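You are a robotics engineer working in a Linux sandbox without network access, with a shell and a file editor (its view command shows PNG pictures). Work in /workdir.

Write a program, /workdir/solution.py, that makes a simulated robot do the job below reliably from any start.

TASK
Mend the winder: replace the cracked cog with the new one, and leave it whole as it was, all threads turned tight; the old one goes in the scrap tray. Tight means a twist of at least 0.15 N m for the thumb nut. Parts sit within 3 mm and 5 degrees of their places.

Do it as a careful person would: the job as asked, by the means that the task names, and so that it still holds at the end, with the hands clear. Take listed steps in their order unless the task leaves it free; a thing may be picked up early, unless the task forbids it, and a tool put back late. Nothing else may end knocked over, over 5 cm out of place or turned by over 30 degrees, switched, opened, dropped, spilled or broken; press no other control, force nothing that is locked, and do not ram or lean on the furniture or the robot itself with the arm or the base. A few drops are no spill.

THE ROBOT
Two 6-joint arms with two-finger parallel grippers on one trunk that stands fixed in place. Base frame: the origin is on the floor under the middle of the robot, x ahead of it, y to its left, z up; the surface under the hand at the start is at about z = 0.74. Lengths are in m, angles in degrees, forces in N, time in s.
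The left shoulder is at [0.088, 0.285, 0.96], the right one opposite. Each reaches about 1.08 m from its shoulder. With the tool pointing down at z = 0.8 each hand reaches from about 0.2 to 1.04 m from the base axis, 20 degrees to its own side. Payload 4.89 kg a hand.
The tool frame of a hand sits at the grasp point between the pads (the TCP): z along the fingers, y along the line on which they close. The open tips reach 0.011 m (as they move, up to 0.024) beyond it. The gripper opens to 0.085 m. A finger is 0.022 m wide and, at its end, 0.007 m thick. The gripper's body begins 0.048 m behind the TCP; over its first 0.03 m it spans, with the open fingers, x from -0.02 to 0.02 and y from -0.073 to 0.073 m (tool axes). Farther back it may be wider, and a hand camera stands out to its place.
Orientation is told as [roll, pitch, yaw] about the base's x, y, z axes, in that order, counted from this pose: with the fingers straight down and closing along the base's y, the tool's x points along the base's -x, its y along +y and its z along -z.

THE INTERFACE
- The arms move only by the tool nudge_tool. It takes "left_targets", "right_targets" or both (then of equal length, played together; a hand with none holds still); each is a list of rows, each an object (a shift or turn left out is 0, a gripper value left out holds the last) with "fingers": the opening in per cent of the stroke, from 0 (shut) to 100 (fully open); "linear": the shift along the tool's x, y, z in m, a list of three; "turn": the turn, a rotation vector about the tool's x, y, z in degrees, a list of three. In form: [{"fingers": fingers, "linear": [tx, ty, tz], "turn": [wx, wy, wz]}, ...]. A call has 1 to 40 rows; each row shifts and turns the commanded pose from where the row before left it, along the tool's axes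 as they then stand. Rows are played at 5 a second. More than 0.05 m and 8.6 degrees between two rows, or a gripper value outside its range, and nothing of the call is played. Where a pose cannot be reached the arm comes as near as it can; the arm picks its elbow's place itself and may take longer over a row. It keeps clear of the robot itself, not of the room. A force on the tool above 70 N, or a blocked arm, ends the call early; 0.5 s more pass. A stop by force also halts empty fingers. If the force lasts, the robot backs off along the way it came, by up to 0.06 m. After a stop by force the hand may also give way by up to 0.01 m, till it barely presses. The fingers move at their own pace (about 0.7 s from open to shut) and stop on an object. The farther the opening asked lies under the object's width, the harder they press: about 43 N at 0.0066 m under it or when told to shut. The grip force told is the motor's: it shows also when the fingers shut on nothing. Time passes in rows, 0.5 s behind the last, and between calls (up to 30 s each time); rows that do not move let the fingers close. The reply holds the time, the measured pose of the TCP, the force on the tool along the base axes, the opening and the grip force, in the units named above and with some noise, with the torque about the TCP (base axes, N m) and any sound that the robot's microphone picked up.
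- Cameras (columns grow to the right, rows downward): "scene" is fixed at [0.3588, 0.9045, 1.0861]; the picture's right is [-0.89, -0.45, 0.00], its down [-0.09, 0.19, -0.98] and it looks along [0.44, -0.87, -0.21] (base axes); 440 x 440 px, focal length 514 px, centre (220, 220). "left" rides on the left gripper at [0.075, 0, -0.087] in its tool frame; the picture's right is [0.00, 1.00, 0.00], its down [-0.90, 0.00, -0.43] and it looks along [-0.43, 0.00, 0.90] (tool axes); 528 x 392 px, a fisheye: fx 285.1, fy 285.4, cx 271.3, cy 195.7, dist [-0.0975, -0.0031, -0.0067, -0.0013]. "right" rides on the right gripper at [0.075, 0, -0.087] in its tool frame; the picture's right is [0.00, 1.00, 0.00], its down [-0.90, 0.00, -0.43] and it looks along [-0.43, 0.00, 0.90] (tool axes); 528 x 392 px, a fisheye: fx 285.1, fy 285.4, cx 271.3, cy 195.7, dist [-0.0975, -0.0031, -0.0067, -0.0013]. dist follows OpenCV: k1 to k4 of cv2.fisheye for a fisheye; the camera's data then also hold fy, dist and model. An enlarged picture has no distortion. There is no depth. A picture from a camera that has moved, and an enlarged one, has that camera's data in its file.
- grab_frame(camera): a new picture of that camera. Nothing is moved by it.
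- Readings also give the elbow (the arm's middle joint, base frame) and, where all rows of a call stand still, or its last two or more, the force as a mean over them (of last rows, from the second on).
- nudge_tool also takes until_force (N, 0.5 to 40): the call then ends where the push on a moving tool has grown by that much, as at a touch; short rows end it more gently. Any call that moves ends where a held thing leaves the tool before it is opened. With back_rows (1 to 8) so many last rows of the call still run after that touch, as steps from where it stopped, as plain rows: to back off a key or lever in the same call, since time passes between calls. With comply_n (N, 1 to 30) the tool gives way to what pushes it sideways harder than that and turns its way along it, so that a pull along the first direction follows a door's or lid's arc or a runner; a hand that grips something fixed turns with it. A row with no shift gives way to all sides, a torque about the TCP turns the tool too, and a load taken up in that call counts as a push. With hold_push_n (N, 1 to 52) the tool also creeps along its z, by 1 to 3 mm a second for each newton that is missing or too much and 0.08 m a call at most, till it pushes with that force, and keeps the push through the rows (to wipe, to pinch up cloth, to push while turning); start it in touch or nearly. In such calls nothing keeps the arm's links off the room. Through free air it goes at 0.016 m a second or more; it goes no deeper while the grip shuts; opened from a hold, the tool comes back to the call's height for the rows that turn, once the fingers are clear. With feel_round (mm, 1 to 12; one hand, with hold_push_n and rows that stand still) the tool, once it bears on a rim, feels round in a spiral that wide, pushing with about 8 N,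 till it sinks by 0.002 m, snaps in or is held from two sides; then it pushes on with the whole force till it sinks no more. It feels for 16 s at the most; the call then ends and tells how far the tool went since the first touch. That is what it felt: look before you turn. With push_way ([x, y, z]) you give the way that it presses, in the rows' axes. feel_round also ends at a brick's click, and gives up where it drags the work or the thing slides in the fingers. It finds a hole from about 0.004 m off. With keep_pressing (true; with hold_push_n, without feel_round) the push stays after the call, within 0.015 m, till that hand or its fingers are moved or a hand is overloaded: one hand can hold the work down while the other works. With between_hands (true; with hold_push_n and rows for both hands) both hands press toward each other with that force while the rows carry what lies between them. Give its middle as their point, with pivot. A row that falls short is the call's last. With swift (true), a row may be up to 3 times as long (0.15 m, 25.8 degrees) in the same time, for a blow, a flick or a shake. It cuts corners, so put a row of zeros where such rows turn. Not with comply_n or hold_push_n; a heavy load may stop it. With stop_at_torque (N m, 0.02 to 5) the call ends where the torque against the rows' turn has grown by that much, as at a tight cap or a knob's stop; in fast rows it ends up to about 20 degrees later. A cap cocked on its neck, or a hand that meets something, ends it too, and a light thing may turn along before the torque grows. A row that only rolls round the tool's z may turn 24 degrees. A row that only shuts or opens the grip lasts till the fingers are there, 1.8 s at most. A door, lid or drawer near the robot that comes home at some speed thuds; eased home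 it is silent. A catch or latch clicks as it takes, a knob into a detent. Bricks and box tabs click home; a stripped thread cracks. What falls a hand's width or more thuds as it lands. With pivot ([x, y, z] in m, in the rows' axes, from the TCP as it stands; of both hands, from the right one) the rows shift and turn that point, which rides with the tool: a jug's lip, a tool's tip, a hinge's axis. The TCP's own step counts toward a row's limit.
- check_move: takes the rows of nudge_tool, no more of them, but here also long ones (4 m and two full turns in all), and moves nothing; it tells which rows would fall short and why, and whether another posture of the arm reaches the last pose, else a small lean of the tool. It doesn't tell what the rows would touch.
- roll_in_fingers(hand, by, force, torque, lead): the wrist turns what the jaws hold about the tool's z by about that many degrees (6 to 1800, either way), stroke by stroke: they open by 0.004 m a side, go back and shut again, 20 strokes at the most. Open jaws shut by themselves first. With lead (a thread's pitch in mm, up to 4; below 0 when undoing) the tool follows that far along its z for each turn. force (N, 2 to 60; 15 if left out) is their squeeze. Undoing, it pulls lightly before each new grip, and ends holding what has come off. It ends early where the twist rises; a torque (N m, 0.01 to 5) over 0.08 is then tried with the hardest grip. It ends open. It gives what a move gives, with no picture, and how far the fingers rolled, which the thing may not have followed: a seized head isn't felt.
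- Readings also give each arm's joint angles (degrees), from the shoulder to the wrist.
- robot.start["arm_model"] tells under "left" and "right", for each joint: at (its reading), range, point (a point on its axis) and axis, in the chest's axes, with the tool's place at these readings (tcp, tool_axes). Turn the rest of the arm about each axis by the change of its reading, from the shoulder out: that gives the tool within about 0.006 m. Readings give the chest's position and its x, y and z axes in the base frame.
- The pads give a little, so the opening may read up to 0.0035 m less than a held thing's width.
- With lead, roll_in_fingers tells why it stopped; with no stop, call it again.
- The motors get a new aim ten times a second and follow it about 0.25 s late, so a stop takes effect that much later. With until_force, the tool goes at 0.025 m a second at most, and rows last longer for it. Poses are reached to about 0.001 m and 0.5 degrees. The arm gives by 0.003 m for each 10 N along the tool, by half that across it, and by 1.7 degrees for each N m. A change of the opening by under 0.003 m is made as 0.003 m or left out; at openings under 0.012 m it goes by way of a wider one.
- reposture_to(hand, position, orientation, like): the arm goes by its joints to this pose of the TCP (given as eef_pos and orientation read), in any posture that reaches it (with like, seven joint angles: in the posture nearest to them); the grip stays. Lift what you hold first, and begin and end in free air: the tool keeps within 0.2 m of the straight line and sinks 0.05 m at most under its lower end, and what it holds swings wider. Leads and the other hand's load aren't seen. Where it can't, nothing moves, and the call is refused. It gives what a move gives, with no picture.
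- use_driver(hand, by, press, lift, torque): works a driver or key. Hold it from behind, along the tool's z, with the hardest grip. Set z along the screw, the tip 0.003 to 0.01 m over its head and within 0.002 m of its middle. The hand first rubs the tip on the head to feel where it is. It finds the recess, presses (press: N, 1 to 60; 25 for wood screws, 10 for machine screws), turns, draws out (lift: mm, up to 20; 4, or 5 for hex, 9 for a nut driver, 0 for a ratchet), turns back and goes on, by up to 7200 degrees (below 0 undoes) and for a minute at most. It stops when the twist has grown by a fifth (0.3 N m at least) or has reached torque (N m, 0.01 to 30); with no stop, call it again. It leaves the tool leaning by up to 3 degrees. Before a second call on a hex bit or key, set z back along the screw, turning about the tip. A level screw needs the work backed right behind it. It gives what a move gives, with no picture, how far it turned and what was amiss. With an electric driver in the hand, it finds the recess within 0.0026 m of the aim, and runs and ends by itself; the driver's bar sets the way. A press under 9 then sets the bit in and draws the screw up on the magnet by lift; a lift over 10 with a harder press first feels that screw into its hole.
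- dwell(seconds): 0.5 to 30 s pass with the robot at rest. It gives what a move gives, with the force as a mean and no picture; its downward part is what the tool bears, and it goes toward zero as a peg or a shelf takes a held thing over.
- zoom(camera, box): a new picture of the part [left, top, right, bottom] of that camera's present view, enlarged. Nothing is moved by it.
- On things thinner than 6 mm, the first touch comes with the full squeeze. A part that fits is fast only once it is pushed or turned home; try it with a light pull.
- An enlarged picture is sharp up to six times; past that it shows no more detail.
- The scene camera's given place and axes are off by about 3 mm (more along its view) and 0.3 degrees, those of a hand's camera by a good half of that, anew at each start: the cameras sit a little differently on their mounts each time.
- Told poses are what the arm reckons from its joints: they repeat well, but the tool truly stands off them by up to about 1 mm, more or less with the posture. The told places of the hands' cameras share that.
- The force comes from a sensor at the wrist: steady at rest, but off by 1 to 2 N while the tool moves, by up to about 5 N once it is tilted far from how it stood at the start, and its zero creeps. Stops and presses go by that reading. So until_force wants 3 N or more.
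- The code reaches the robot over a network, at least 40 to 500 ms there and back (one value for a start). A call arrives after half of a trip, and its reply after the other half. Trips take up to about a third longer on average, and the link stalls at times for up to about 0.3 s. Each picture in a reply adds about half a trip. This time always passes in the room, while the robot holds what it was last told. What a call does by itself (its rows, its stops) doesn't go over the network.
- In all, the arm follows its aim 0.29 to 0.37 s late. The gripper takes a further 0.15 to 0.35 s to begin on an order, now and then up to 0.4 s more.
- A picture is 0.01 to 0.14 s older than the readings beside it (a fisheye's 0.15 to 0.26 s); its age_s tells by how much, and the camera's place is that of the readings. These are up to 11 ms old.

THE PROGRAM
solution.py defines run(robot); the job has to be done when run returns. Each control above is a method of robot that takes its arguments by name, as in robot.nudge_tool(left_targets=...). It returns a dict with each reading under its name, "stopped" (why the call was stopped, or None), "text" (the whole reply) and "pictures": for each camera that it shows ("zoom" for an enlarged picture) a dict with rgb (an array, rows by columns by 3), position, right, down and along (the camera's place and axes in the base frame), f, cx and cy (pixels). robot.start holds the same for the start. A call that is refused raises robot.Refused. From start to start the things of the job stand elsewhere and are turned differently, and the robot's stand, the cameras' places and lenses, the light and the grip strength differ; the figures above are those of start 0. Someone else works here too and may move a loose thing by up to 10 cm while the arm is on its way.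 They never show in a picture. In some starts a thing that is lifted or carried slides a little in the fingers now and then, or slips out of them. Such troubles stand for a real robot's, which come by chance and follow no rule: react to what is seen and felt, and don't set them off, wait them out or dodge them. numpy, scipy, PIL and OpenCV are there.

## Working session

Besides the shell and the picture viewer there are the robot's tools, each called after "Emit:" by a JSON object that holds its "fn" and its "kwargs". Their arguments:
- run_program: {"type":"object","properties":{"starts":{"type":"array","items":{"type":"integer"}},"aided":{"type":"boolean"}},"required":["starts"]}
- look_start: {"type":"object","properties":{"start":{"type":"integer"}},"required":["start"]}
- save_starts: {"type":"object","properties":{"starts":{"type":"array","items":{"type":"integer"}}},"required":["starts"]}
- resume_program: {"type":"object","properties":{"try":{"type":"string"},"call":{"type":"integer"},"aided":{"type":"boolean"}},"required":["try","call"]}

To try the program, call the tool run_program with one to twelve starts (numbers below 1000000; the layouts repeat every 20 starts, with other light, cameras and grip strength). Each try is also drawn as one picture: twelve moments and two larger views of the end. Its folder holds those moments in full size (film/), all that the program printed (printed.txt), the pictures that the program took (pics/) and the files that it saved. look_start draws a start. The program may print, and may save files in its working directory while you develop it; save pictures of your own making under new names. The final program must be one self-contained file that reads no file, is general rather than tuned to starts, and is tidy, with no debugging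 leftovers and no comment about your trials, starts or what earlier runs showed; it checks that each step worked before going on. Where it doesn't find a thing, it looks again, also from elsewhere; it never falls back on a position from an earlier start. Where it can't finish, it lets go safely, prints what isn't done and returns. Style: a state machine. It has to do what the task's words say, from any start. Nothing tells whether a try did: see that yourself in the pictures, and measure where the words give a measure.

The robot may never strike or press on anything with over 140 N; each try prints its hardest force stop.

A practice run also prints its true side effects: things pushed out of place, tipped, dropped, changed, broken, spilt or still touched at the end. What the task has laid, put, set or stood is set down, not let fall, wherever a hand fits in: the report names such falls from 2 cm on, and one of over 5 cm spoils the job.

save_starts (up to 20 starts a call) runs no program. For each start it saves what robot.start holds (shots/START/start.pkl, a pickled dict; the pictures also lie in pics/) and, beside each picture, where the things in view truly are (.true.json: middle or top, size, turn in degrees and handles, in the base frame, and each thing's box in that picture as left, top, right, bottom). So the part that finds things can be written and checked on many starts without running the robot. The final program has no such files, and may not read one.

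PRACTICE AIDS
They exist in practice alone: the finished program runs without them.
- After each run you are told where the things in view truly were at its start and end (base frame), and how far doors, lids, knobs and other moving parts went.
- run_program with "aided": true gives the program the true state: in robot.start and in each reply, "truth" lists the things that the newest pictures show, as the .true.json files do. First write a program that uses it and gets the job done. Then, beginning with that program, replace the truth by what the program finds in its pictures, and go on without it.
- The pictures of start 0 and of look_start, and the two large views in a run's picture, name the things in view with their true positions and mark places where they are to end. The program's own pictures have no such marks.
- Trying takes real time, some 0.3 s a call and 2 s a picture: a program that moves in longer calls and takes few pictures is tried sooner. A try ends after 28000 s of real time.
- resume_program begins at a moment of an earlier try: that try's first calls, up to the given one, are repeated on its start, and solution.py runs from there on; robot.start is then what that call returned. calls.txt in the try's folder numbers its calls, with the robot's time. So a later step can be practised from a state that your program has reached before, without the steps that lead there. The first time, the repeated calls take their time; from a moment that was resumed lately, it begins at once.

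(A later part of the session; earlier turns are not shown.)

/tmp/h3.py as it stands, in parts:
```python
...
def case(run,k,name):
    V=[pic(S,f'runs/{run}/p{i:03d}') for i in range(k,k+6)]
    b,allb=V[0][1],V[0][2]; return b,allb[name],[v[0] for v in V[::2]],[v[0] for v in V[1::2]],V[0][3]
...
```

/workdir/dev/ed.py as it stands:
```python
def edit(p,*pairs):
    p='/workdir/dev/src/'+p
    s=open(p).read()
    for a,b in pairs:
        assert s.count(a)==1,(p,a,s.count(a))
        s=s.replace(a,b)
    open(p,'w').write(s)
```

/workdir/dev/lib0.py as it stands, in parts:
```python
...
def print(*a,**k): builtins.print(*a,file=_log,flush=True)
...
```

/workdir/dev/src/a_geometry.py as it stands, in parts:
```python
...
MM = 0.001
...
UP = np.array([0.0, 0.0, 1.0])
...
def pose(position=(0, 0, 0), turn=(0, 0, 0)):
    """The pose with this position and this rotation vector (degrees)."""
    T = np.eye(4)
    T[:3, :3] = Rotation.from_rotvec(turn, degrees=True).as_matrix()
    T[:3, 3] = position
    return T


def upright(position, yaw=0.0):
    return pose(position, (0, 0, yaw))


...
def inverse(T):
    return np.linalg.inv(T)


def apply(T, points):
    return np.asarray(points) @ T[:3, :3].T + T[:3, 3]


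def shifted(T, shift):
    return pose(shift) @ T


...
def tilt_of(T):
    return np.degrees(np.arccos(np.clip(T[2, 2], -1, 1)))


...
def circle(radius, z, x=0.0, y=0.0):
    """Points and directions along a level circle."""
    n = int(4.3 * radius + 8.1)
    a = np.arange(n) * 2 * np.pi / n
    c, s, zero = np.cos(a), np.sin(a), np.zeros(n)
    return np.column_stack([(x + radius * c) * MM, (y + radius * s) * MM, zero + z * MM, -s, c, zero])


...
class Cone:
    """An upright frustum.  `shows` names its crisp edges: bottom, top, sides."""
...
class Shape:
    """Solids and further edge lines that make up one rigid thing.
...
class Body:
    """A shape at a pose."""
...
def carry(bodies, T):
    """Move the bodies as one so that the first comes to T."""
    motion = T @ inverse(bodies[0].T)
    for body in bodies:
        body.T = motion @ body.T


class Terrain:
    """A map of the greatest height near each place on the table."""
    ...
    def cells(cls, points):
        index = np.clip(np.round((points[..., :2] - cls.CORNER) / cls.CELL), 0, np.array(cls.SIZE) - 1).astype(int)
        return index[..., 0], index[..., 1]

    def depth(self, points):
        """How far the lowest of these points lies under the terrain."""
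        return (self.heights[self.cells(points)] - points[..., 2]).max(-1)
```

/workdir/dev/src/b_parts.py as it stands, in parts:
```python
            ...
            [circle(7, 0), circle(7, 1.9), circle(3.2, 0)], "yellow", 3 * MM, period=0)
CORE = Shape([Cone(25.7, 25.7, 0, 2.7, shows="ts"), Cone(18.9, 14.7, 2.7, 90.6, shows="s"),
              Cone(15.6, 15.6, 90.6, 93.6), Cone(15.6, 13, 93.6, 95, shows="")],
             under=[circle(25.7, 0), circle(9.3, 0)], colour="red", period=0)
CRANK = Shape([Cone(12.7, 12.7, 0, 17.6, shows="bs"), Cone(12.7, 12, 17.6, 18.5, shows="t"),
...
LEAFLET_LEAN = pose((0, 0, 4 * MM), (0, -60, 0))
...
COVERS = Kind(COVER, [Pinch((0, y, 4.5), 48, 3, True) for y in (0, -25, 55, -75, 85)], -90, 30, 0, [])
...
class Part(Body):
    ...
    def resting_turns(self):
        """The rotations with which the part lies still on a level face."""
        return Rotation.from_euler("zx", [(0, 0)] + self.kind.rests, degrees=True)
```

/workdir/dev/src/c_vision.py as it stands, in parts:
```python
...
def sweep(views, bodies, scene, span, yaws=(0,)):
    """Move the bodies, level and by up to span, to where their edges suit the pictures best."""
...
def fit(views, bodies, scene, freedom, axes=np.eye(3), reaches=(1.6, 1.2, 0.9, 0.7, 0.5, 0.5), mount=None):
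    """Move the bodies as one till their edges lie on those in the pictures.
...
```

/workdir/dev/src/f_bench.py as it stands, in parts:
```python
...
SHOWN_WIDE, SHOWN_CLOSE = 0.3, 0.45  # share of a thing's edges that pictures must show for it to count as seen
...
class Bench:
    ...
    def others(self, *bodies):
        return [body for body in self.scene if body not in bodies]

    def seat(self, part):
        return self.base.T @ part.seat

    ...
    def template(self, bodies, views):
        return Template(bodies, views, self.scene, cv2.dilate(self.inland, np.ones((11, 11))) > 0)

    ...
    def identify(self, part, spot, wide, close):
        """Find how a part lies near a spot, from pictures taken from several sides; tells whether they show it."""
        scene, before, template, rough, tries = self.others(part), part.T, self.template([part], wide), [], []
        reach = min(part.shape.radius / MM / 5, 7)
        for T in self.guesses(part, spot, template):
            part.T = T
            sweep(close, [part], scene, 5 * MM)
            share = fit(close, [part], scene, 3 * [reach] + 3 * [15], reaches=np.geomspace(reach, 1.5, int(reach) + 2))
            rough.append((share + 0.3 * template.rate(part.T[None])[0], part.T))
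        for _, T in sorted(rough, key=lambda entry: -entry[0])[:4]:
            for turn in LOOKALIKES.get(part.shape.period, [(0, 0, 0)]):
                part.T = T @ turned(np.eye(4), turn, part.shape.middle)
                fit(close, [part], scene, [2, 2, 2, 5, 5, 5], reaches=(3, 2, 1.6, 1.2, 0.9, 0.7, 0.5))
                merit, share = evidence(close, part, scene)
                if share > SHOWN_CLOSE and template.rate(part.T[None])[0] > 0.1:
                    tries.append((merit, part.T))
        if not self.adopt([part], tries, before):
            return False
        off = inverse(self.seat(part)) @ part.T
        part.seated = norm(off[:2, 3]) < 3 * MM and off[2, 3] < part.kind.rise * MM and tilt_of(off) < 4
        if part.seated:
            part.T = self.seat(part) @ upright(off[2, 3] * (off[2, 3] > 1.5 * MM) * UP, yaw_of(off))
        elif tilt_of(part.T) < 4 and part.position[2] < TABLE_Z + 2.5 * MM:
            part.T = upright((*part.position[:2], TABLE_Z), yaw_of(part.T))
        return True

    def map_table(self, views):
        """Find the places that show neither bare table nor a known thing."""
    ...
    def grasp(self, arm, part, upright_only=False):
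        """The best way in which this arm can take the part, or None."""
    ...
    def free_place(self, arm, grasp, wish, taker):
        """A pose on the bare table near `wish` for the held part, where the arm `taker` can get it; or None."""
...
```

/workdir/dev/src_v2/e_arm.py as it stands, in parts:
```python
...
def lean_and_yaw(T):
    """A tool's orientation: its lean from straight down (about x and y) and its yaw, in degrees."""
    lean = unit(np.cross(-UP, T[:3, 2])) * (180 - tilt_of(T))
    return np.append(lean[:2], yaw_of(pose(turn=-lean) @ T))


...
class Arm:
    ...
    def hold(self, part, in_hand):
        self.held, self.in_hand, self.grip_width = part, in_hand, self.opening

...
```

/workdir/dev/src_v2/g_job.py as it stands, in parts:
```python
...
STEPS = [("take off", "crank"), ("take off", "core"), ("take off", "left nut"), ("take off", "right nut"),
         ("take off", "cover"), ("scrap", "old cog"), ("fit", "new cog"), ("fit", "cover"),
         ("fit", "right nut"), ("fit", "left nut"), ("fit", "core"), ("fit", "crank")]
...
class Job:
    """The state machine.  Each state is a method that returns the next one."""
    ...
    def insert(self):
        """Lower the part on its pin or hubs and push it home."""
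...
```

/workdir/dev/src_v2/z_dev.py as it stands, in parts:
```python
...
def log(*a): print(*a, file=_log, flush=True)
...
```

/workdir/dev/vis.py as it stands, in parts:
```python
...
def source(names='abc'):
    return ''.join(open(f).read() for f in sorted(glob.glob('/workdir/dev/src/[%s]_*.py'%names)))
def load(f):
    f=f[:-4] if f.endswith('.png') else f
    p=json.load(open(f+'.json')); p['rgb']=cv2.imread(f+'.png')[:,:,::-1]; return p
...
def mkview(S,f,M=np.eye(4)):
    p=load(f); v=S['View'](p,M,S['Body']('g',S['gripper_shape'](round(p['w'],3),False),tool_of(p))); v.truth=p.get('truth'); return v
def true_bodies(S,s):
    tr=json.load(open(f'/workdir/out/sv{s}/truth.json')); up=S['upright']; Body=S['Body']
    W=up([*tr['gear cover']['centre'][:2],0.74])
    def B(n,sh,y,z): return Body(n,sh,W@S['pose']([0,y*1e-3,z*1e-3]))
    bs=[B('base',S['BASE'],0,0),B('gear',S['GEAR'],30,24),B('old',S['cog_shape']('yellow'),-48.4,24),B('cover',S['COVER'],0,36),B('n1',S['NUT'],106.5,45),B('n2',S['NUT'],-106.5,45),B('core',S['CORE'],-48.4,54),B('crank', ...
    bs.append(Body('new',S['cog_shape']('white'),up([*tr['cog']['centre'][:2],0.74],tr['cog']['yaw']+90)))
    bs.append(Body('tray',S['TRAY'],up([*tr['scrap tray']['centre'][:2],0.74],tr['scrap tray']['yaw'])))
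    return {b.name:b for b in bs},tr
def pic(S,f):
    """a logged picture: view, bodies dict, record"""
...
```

View /tmp/m.png

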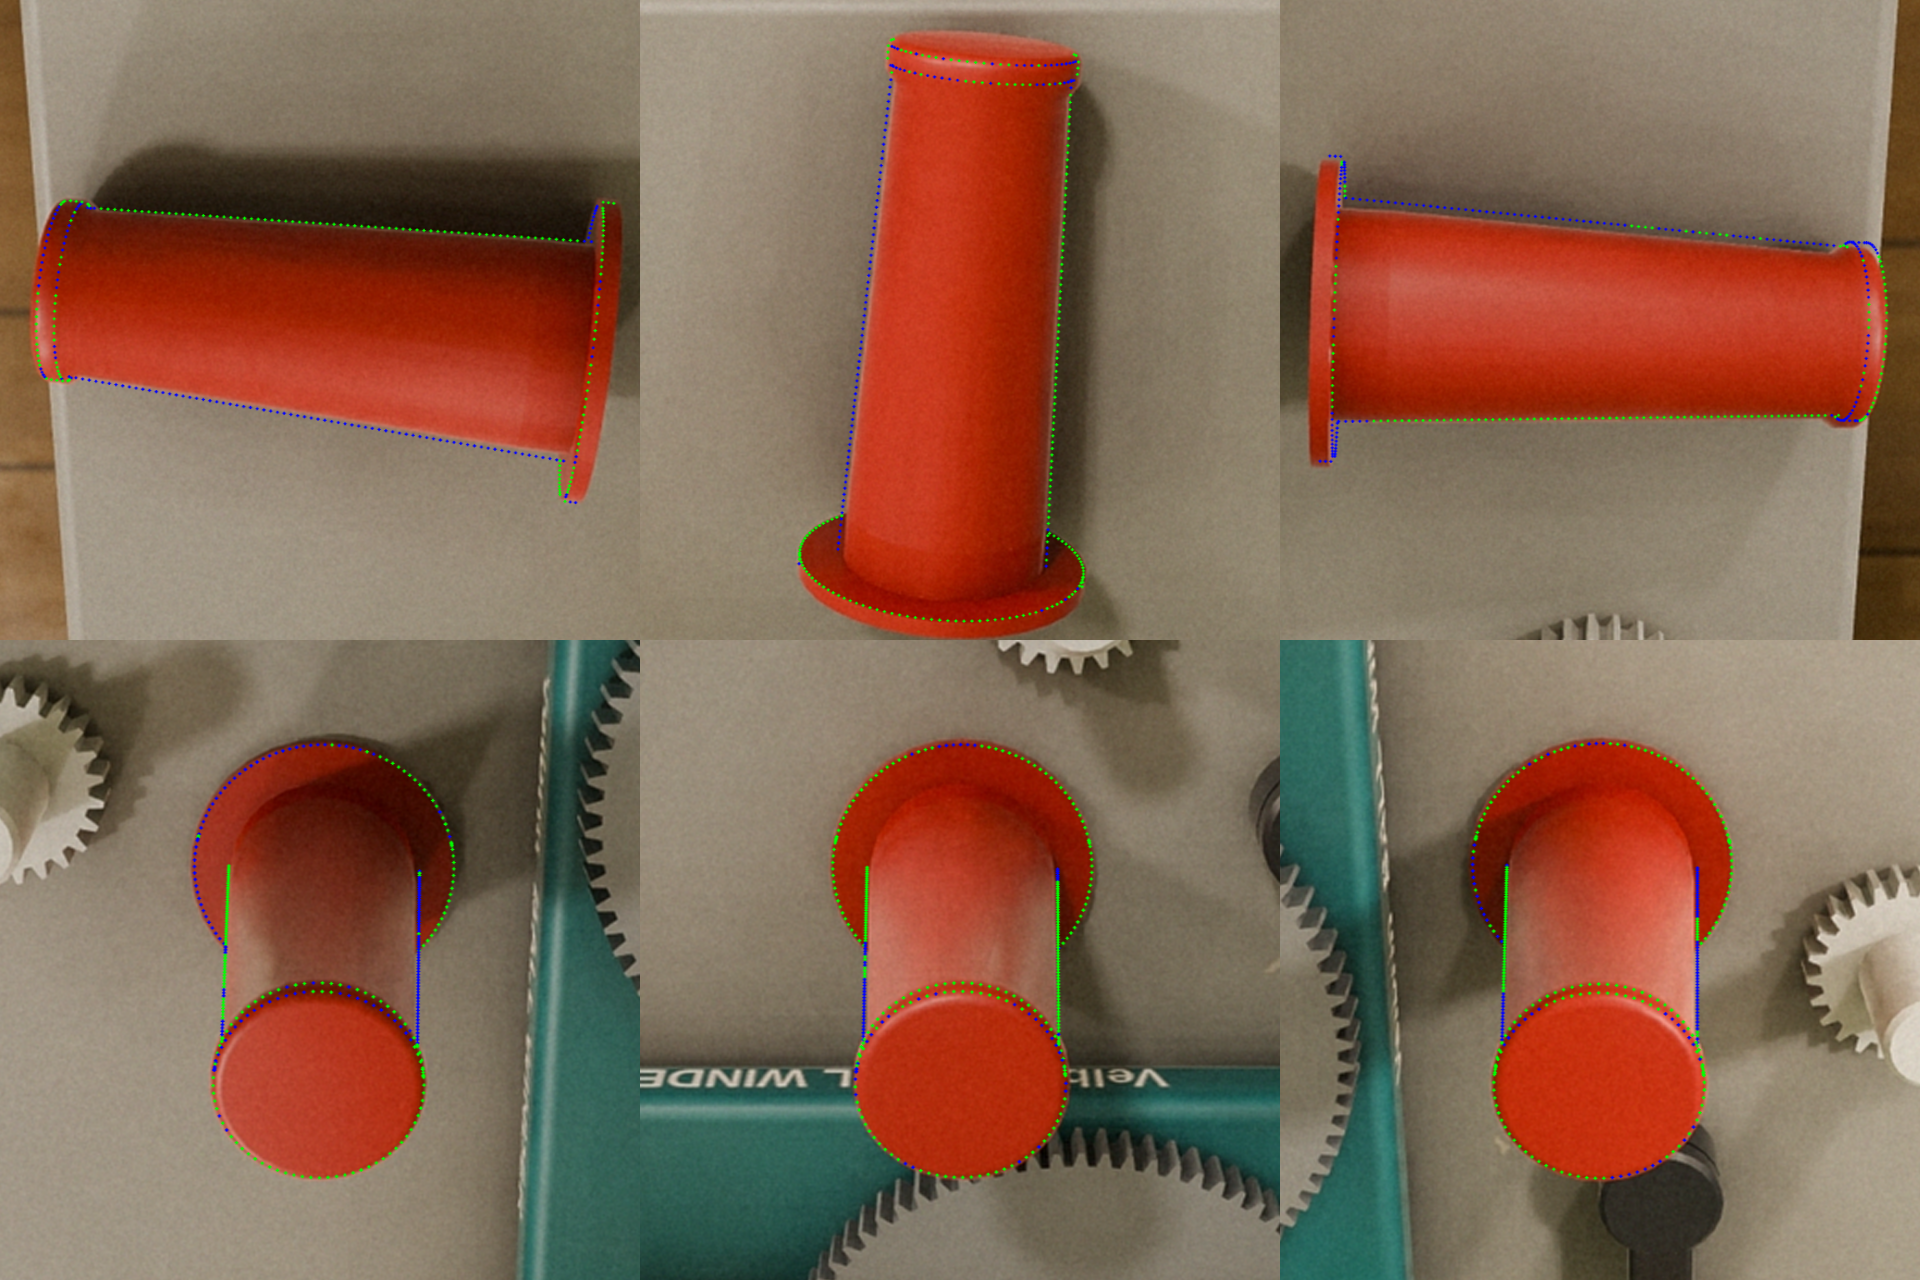

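```bash
cd /workdir; cat > /tmp/h6.py <<'E'
import sys,re,glob; sys.path.insert(0,'/tmp')
from h3 import *
items=[]
for run,k,spot in (('020_start2',29,(484.09,46.86,722.6)),('020_start16',63,(565.55,72.16,759.33)),('020_start6',33,(515.18,-43.27,785.76)),('020_start1',29,(515.4,101.5,787.5))):
    b,p,W,C,d=case(run,k,'core'); b.identify(p,np.array(spot)*1e-3,W,C)
    for v in C: items.append(('lie' if tilt_of(p.T)>45 else 'far',v,p.T,b.others(p)))
for f in sorted(glob.glob('runs/019*/log.txt')+glob.glob('runs/020*/log.txt')):
    run=f.split('/')[1]; n=0
    for l in open(f):
        m=re.match(r'\s+measure core p(\d+) True .*\((.*?)\) yaw \S+ tilt 0.0',l)
        if m and n<3:
            n+=1; v,b,allb,d=pic(S,f'runs/{run}/p{m[1]}'); items.append(('near',v,pose(np.array(m[2].split(','),float)*1e-3),b.others(allb['core'])))
print(len(items))
def make(q,sh):
    fr,ft,r0,r1,lr,z0,z1=q
    return Shape([Cone(fr,fr,0,ft,shows=sh[0]),Cone(r0,r1,ft,z0,shows='s'),Cone(lr,lr,z0,z1,shows=sh[1]),Cone(lr,13,z1,95,shows='')],under=[circle(9.3,0)]+([circle(fr,0)] if 'b' not in sh[0] else []),colour='red',period=0,step=.02)
def score(q,sh):
    shape=make(q,sh); R={}
    for k,v,T,sc in items:
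        p=Body('c',shape,T); R.setdefault(k,[]).append(fit([v],[p],[],[.7,.7,0,0,0,0],reaches=(1.2,.8,.5)))
    return np.mean([np.mean(x) for x in R.values()]),{k:(round(float(np.mean(x)),2),round(float(np.min(x)),2)) for k,x in R.items()}
q=np.array([25.7,2.7,18.9,14.7,15.6,90.6,93.6]); sh=(sys.argv[1],sys.argv[2]); best=score(q,sh); print(best)
for step in (.5,.3,.2):
  for rep in range(2):
    for i in range(7):
        for s in (1,-1):
            r=q.copy(); r[i]+=s*step*(2 if i>4 else 1)
            if r[6]>94.8: continue
            x=score(r,sh)
            if x[0]>best[0]: q,best=r,x; break
  print(sh,q,best,flush=True)
E
export OMP_NUM_THREADS=1 OPENBLAS_NUM_THREADS=1; (timeout 560 python3 /tmp/h6.py bts bts > /tmp/h4a.txt 2>&1 &  timeout 560 python3 /tmp/h6.py bts ts > /tmp/h4b.txt 2>&1; wait); cat /tmp/h4a.txt /tmp/h4b.txt
```

```text
37
(np.float64(0.6744347943767446), {'lie': (0.54, 0.39), 'far': (0.71, 0.59), 'near': (0.78, 0.6)})
('bts', 'bts') [25.7  3.2 18.4 14.2 15.6 90.6 93.6] (np.float64(0.7654435050856231), {'lie': (0.67, 0.33), 'far': (0.8, 0.74), 'near': (0.83, 0.66)})
('bts', 'bts') [25.7  2.9 18.7 14.2 15.6 90.6 93.6] (np.float64(0.7733145379170763), {'lie': (0.63, 0.31), 'far': (0.83, 0.75), 'near': (0.86, 0.76)})
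('bts', 'bts') [25.7  2.7 18.5 14.2 15.6 90.2 93.6] (np.float64(0.781896189806014), {'lie': (0.65, 0.34), 'far': (0.83, 0.76), 'near': (0.87, 0.71)})
<string>:127: RuntimeWarning: invalid value encountered in scalar divide
37
(np.float64(0.6816072986266555), {'lie': (0.56, 0.41), 'far': (0.7, 0.59), 'near': (0.78, 0.62)})
('bts', 'ts') [25.7  3.2 18.4 14.2 15.6 92.6 93.6] (np.float64(0.786006594247506), {'lie': (0.72, 0.36), 'far': (0.79, 0.72), 'near': (0.84, 0.69)})
('bts', 'ts') [25.7  3.2 18.4 14.2 15.6 92.6 93.6] (np.float64(0.786006594247506), {'lie': (0.72, 0.36), 'far': (0.79, 0.72), 'near': (0.84, 0.69)})
('bts', 'ts') [25.7  3.2 18.6 14.  15.6 92.6 93.6] (np.float64(0.7898575292657738), {'lie': (0.72, 0.31), 'far': (0.81, 0.76), 'near': (0.84, 0.69)})
```

```bash
cd /workdir; cat > /tmp/e.py <<'E'
import sys; sys.path.insert(0,'dev'); from ed import edit
edit('b_parts.py',('''CORE = Shape([Cone(25.7, 25.7, 0, 2.7, shows="ts"), Cone(18.9, 14.7, 2.7, 90.6, shows="s"),
              Cone(15.6, 15.6, 90.6, 93.6), Cone(15.6, 13, 93.6, 95, shows="")],
             under=[circle(25.7, 0), circle(9.3, 0)], colour="red", period=0)''','''CORE = Shape([Cone(25.7, 25.7, 0, 2.9), Cone(18.5, 14.2, 2.9, 90.4, shows="s"), Cone(15.6, 15.6, 90.4, 93.6),
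              Cone(15.6, 13, 93.6, 95, shows="")], under=[circle(9.3, 0)], colour="red", period=0)'''))
edit('f_bench.py',('if share > SHOWN_CLOSE and template.rate','if merit > 80 and share > SHOWN_CLOSE and template.rate'),
('''            sweep(close, [part], scene, 5 * MM)
            share = fit(close, [part], scene, 3 * [reach]''','''            sweep(close, [part], scene, (3 + reach) * MM)
            share = fit(close, [part], scene, 3 * [reach]'''))
E
python3 /tmp/e.py; cat > /tmp/h7.py <<'E'
import sys,time; sys.path.insert(0,'dev')
from vis import *
exec(source('abcdefg')); S=globals()
np.set_printoptions(precision=0,suppress=True,linewidth=200)
class R: pass
rng=np.random.default_rng(int(sys.argv[1]))
for it in range(int(sys.argv[2])):
    s=rng.integers(20)
    r=R(); r.start=pickle.load(open(f'shots/{s}/start.pkl','rb'))
    j=Job(r); b=j.bench; bs,tr=true_bodies(S,s)
    carry(b.winder,bs['base'].T); b.tray.T=bs['tray'].T; b.parts['new cog'].T=bs['new'].T
    t=tr['leaflet']; b.leaflet.T=upright([*t['centre'][:2],0.74],t['yaw']+90)@pose([-0.098,0,0])@LEAFLET_LEAN
    b.scene=b.winder+[b.tray,b.leaflet,b.parts['new cog']]
    V=[mkview(S,f'out/sv{s}/o{i}w') for i in range(4)]; b.map_table(V)
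    k=rng.choice([0,0,1,2,2,3,3,5,5])
    for j.task,n in STEPS[:k]:
        p=j.part=b.parts[n]; arm=j.left; g=b.grasp(arm,p,True)
        arm.aim=arm.tool=p.T@g.T; arm.hold(p,inverse(g.T)); p.seated=False
        p.T=b.free_place(arm,g,apply(b.base.T,(0, 0.29, 0) if p.kind is COVERS else (-0.125, p.seat[1, 3], 0)),j.left); arm.held=None
    j.task,n=STEPS[k]; p=j.part=b.parts[n]; p.seated=False
    rests=p.resting_turns().as_rotvec(degrees=True); ter=Terrain(b.others(p),0)
    while 1:
        T=upright(apply(b.base.T,(rng.uniform(-.15,.09),p.seat[1,3]+rng.uniform(-.07,.07),0)),rng.uniform(0,360))@pose(turn=rests[rng.integers(len(rests))])
        pts=apply(T,p.shape.points); T=shifted(T,ter.depth(pts)*UP); pts=apply(T,p.shape.points)
        h=ter.heights[Terrain.cells(pts)]
        if h.max()-h.min()<.003: break
    p.T=T; W=inverse(b.base.T)@T; out=f'{s} {n} at {W[:3,3]*1e3} tilt {tilt_of(T):.0f}:'; t0=time.time()
    for hop in range(5):
        g=None
        for u,arm in product((True,False),(j.left,j.right)):
            g=b.grasp(arm,p,u)
            if g: break
        if g is None: out+=' NOGRASP'; break
        if g.upright: out+=' up'; break
        off=apply(inverse(g.T),g.point)*1e3
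        out+=f' [{arm.side[0]} sl{g.slant:.0f} {lean_and_yaw(p.T@g.T)} x{off[0]:.0f} d{24-off[2]:.0f} pl{g.play}'
        arm.aim=arm.tool=p.T@g.T; arm.hold(p,inverse(g.T))
        T=b.free_place(arm,g,p.position,j.left); arm.held=None
        if T is None: out+=' NOPLACE]'; break
        p.T=T; out+=f' -> t{tilt_of(T):.0f} {lean_and_yaw(T@g.T)}]'
    print(out,f'{time.time()-t0:.0f}s',flush=True)
E
export OMP_NUM_THREADS=1 OPENBLAS_NUM_THREADS=1; (timeout 500 python3 /tmp/h7.py 1 30 > /tmp/h4a.txt 2>&1 &  timeout 500 python3 /tmp/h7.py 2 30 > /tmp/h4b.txt 2>&1; wait); cat /tmp/h4a.txt /tmp/h4b.txt
```

```text
9 left nut at [78. 57.  0.] tilt 0: up 0s
6 old cog at [-143.  -13.   42.] tilt 180: NOGRASP 8s
6 left nut at [-83. 104.  10.] tilt 180: [l sl180 [-0. -0. -0.] x-0 d3 pl20 -> t180 [0. 0. 0.]] [l sl140 [40. -0. 90.] x8 d0 pl20 -> t90 [-50.   0.  90.]] [l sl55 [35. -0. 90.] x-0 d4 pl20 -> t0 [-55.   0.  90.]] up 6s
14 old cog at [ -0. -10.  76.] tilt 180: NOGRASP 16s
18 left nut at [  4. 156.  10.] tilt 180: [l sl140 [-40.   0.  90.] x-8 d0 pl20 -> t90 [ 43.  25. 120.]] [l sl55 [-30. -18. 120.] x-0 d4 pl20 -> t90 [-30. -18. 120.]] [l sl55 [-30. -18. 120.] x-0 d4 pl20 -> t90 [-30. -18. 120.]] [l sl55 [-30. -18. 120.] x-0 d4 pl20 -> t90 [-30. -18. 120.]] [l sl55 [-30. -18. 120.] x-0 d4 pl20 -> t90 [-30. -18. 120.]] 14s
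5 left nut at [-114.  151.   10.] tilt 180: [l sl140 [40. -0. 90.] x8 d0 pl20 -> t90 [-50.   0.  90.]] [l sl55 [35. -0. 90.] x0 d4 pl20 -> t0 [-55.   0.  90.]] up 2s
15 old cog at [ 43. -92.  22.] tilt 0: up 0s
4 old cog at [-34.   7.  55.] tilt 108: NOGRASP 9s
11 old cog at [-99.  -2.  42.] tilt 180: NOGRASP 5s
15 old cog at [ 89. -84.   0.] tilt 0: up 0s
1 old cog at [-9. -1. 55.] tilt 108: [l sl110 [ 0.  2. -8.] x0 d7 pl20 -> t108 [  1.   2. -38.]] [l sl55 [-33. -41. -38.] x8 d4 pl20 -> t0 [ 34.  43. -38.]] up 2s
11 left nut at [-82.  80.   0.] tilt 0: up 0s
18 right nut at [ 83. -68.  10.] tilt 180: [l sl180 [-0. -0.  0.] x4 d3 pl20 -> t180 [ 0. -0.  0.]] [l sl140 [40. -0. 90.] x8 d0 pl20 -> t90 [-50.   0.  90.]] [l sl55 [35. -0. 90.] x-0 d4 pl20 -> t0 [-48. -27. 120.]] up 8s
15 right nut at [-131. -108.    0.] tilt 0: up 0s
2 old cog at [ 38. -77.  43.] tilt 108: NOGRASP 4s
15 left nut at [-114.  172.   10.] tilt 180: [l sl140 [40. -0. 90.] x8 d0 pl20 -> t90 [-50.   0.  90.]] [l sl55 [35. -0. 90.] x-0 d4 pl20 -> t0 [-55.   0.  90.]] up 2s
5 right nut at [ 84. -89.  12.] tilt 90: NOGRASP 7s
12 left nut at [ 4. 90. 54.] tilt 180: [l sl130 [-50.   0.  90.] x-8 d4 pl20 -> t90 [40. -0. 90.]] [l sl55 [-35.   0.  90.] x0 d4 pl20 -> t90 [-35.   0.  90.]] [l sl55 [-35.   0.  90.] x0 d4 pl20 -> t90 [-35.   0.  90.]] [l sl55 [-35.   0.  90.] x0 d4 pl20 -> t90 [-35.   0.  90.]] [l sl55 [-35.   0.  90.] x0 d4 pl20 -> t90 [-35.   0.  90.]] 12s
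10 crank at [-146.    2.   13.] tilt 90: [l sl55 [ 35.  -0. -90.] x-4 d3 pl20 -> t0 [ -0. -55.  -0.]] up 1s
7 core at [-97. -40.   0.] tilt 0: up 0s
13 old cog at [-115.  -18.   21.] tilt 108: [l sl110 [ 0. -2.  9.] x-0 d7 pl20 -> t108 [ -1.  -2. -21.]] [l sl55 [ 19.  50. -21.] x-4 d7 pl20 -> t0 [-19. -52. -21.]] up 3s
2 crank at [-108.  -13.    0.] tilt 0: up 0s
6 left nut at [ 80. 170.  12.] tilt 90: [l sl55 [ 10. -34.  17.] x-0 d4 pl20 -> t0 [-40.  38.  47.]] up 1s
13 right nut at [  75. -173.   10.] tilt 180: [l sl140 [ 35. -20.  60.] x8 d-0 pl20 -> t90 [-50.   0.  90.]] [l sl55 [35. -0. 90.] x-0 d4 pl20 -> t0 [-48. -27. 120.]] up 5s
12 left nut at [-128.  120.   12.] tilt 90: [l sl55 [-2. 35.  4.] x0 d4 pl20 -> t90 [-2. 35.  4.]] [l sl55 [-2. 35.  4.] x0 d4 pl20 -> t90 [-2. 35.  4.]] [l sl55 [-2. 35.  4.] x0 d4 pl20 -> t90 [-2. 35.  4.]] [l sl55 [-2. 35.  4.] x0 d4 pl20 -> t90 [-2. 35.  4.]] [l sl55 [-2. 35.  4.] x0 d4 pl20 -> t90 [-2. 35.  4.]] 9s
5 right nut at [  -4. -172.   10.] tilt 180: [l sl140 [40. -0. 90.] x8 d-0 pl20 -> t90 [-43.  25.  60.]] [l sl55 [ 30. -18.  60.] x-0 d4 pl20 -> t0 [-48.  27.  60.]] up 13s
13 crank at [-98.  18.  13.] tilt 90: [l sl55 [ -34.    8. -103.] x4 d3 pl20 -> t0 [  54.  -13. -103.]] up 0s
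17 crank at [-145.   76.    0.] tilt 0: up 0s
5 crank at [-122.  -24.   13.] tilt 90: NOGRASP 5s
19 crank at [81. 50.  0.] tilt 0: [l sl0 [  0.  -0. -90.] x-0 d9 pl20 -> t0 [  0.  -0. -90.]] up 1s
16 core at [-105.  -70.    0.] tilt 0: up 0s
13 old cog at [ 36. -74.  22.] tilt 0: up 0s
9 right nut at [-124. -162.   10.] tilt 180: [l sl140 [40. -0. 90.] x8 d-0 pl20 -> t90 [-43.  25.  60.]] [l sl55 [ 30. -18.  60.] x-0 d4 pl20 -> t0 [-55.  -0.  90.]] up 10s
8 old cog at [-145.   -2.    0.] tilt 0: up 0s
5 left nut at [-28. 172.   0.] tilt 0: up 0s
13 old cog at [-140.  -77.   21.] tilt 108: [l sl55 [  48.  -23. -116.] x-0 d0 pl8 -> t0 [ -49.   24. -116.]] up 1s
5 old cog at [-43. -74.  64.] tilt 180: [l sl140 [ 40.  -0. -90.] x8 d0 pl20 -> t108 [ -28.   16. -120.]] [l sl55 [  46.  -26. -120.] x-8 d11 pl20 -> t0 [ -48.   27. -120.]] up 19s
7 old cog at [-136.  -89.   42.] tilt 180: NOGRASP 6s
15 right nut at [-106. -113.    0.] tilt 0: up 0s
19 old cog at [-92. -97.  42.] tilt 180: NOGRASP 7s
7 right nut at [ 81. -77.  12.] tilt 90: NOGRASP 7s
19 right nut at [ -88. -117.    0.] tilt 0: up 0s
17 right nut at [ 49. -42.  22.] tilt 0: up 0s
13 old cog at [25.  9. 34.] tilt 0: up 0s
14 core at [-132.  -14.    0.] tilt 0: up 0s
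14 right nut at [ -82. -108.   10.] tilt 180: [l sl180 [-0. -0. -0.] x0 d3 pl20 -> t180 [0. 0. 0.]] [l sl140 [40. -0. 90.] x8 d-0 pl20 -> t90 [-50.   0.  90.]] [l sl55 [35. -0. 90.] x0 d4 pl20 -> t0 [-55.   0.  90.]] up 7s
4 old cog at [-106.   -7.   42.] tilt 180: NOGRASP 6s
5 core at [ -94. -109.    0.] tilt 0: up 0s
7 right nut at [-114. -170.    0.] tilt 0: up 0s
4 left nut at [-92. 110.  10.] tilt 180: [l sl180 [ 0. -0. 30.] x-0 d3 pl20 -> t180 [-0.  0. 30.]] [l sl140 [-40.   0.  90.] x-8 d0 pl20 -> t90 [ 43. -25.  60.]] [l sl55 [-30.  18.  60.] x0 d4 pl20 -> t90 [-30.  18.  60.]] [l sl55 [-30.  18.  60.] x0 d4 pl20 -> t90 [-30.  18.  60.]] [l sl55 [-30.  18.  60.] x0 d4 pl20 -> t90 [-30.  18.  60.]] 13s
13 old cog at [-107.  -76.   42.] tilt 180: NOGRASP 6s
19 right nut at [-63. -85.  34.] tilt 90: [l sl55 [  7.  34. -12.] x-8 d4 pl20 -> t90 [  7.  34. -12.]] [l sl55 [  7.  34. -12.] x0 d4 pl20 -> t90 [  7.  34. -12.]] [l sl55 [  7.  34. -12.] x0 d4 pl20 -> t90 [  7.  34. -12.]] [l sl55 [  7.  34. -12.] x0 d4 pl20 -> t90 [  7.  34. -12.]] [l sl55 [  7.  34. -12.] x0 d4 pl20 -> t90 [  7.  34. -12.]] 15s
0 left nut at [ 37. 154.   0.] tilt 0: up 0s
9 old cog at [-39. -85.  22.] tilt 0: up 0s
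3 crank at [-76.  23.  13.] tilt 90: [l sl55 [ -6. -34. -10.] x4 d3 pl20 -> t0 [-18.  52.  20.]] up 1s
16 left nut at [-119.  150.   10.] tilt 180: [l sl140 [-40.   0.  90.] x-8 d-0 pl20 -> t90 [ 43. -25.  60.]] [l sl55 [-30.  18.  60.] x0 d4 pl20 -> t90 [-30.  18.  60.]] [l sl55 [-30.  18.  60.] x0 d4 pl20 -> t90 [-30.  18.  60.]] [l sl55 [-30.  18.  60.] x0 d4 pl20 -> t90 [-30.  18.  60.]] [l sl55 [-30.  18.  60.] x0 d4 pl20 -> t90 [-30.  18.  60.]] 9s
19 old cog at [ 43. -67.  22.] tilt 0: up 0s
14 core at [-128.  -16.    0.] tilt 0: up 0s
17 left nut at [12. 55. 57.] tilt 90: [l sl40 [-39. -31. 129.] x-0 d3 pl20 -> t0 [ 31.  25. 129.]] up 1s
2 crank at [-106.   69.   13.] tilt 90: [l sl55 [ -7. -34. -12.] x4 d3 pl20 -> t0 [-17.  52.  18.]] up 0s
```

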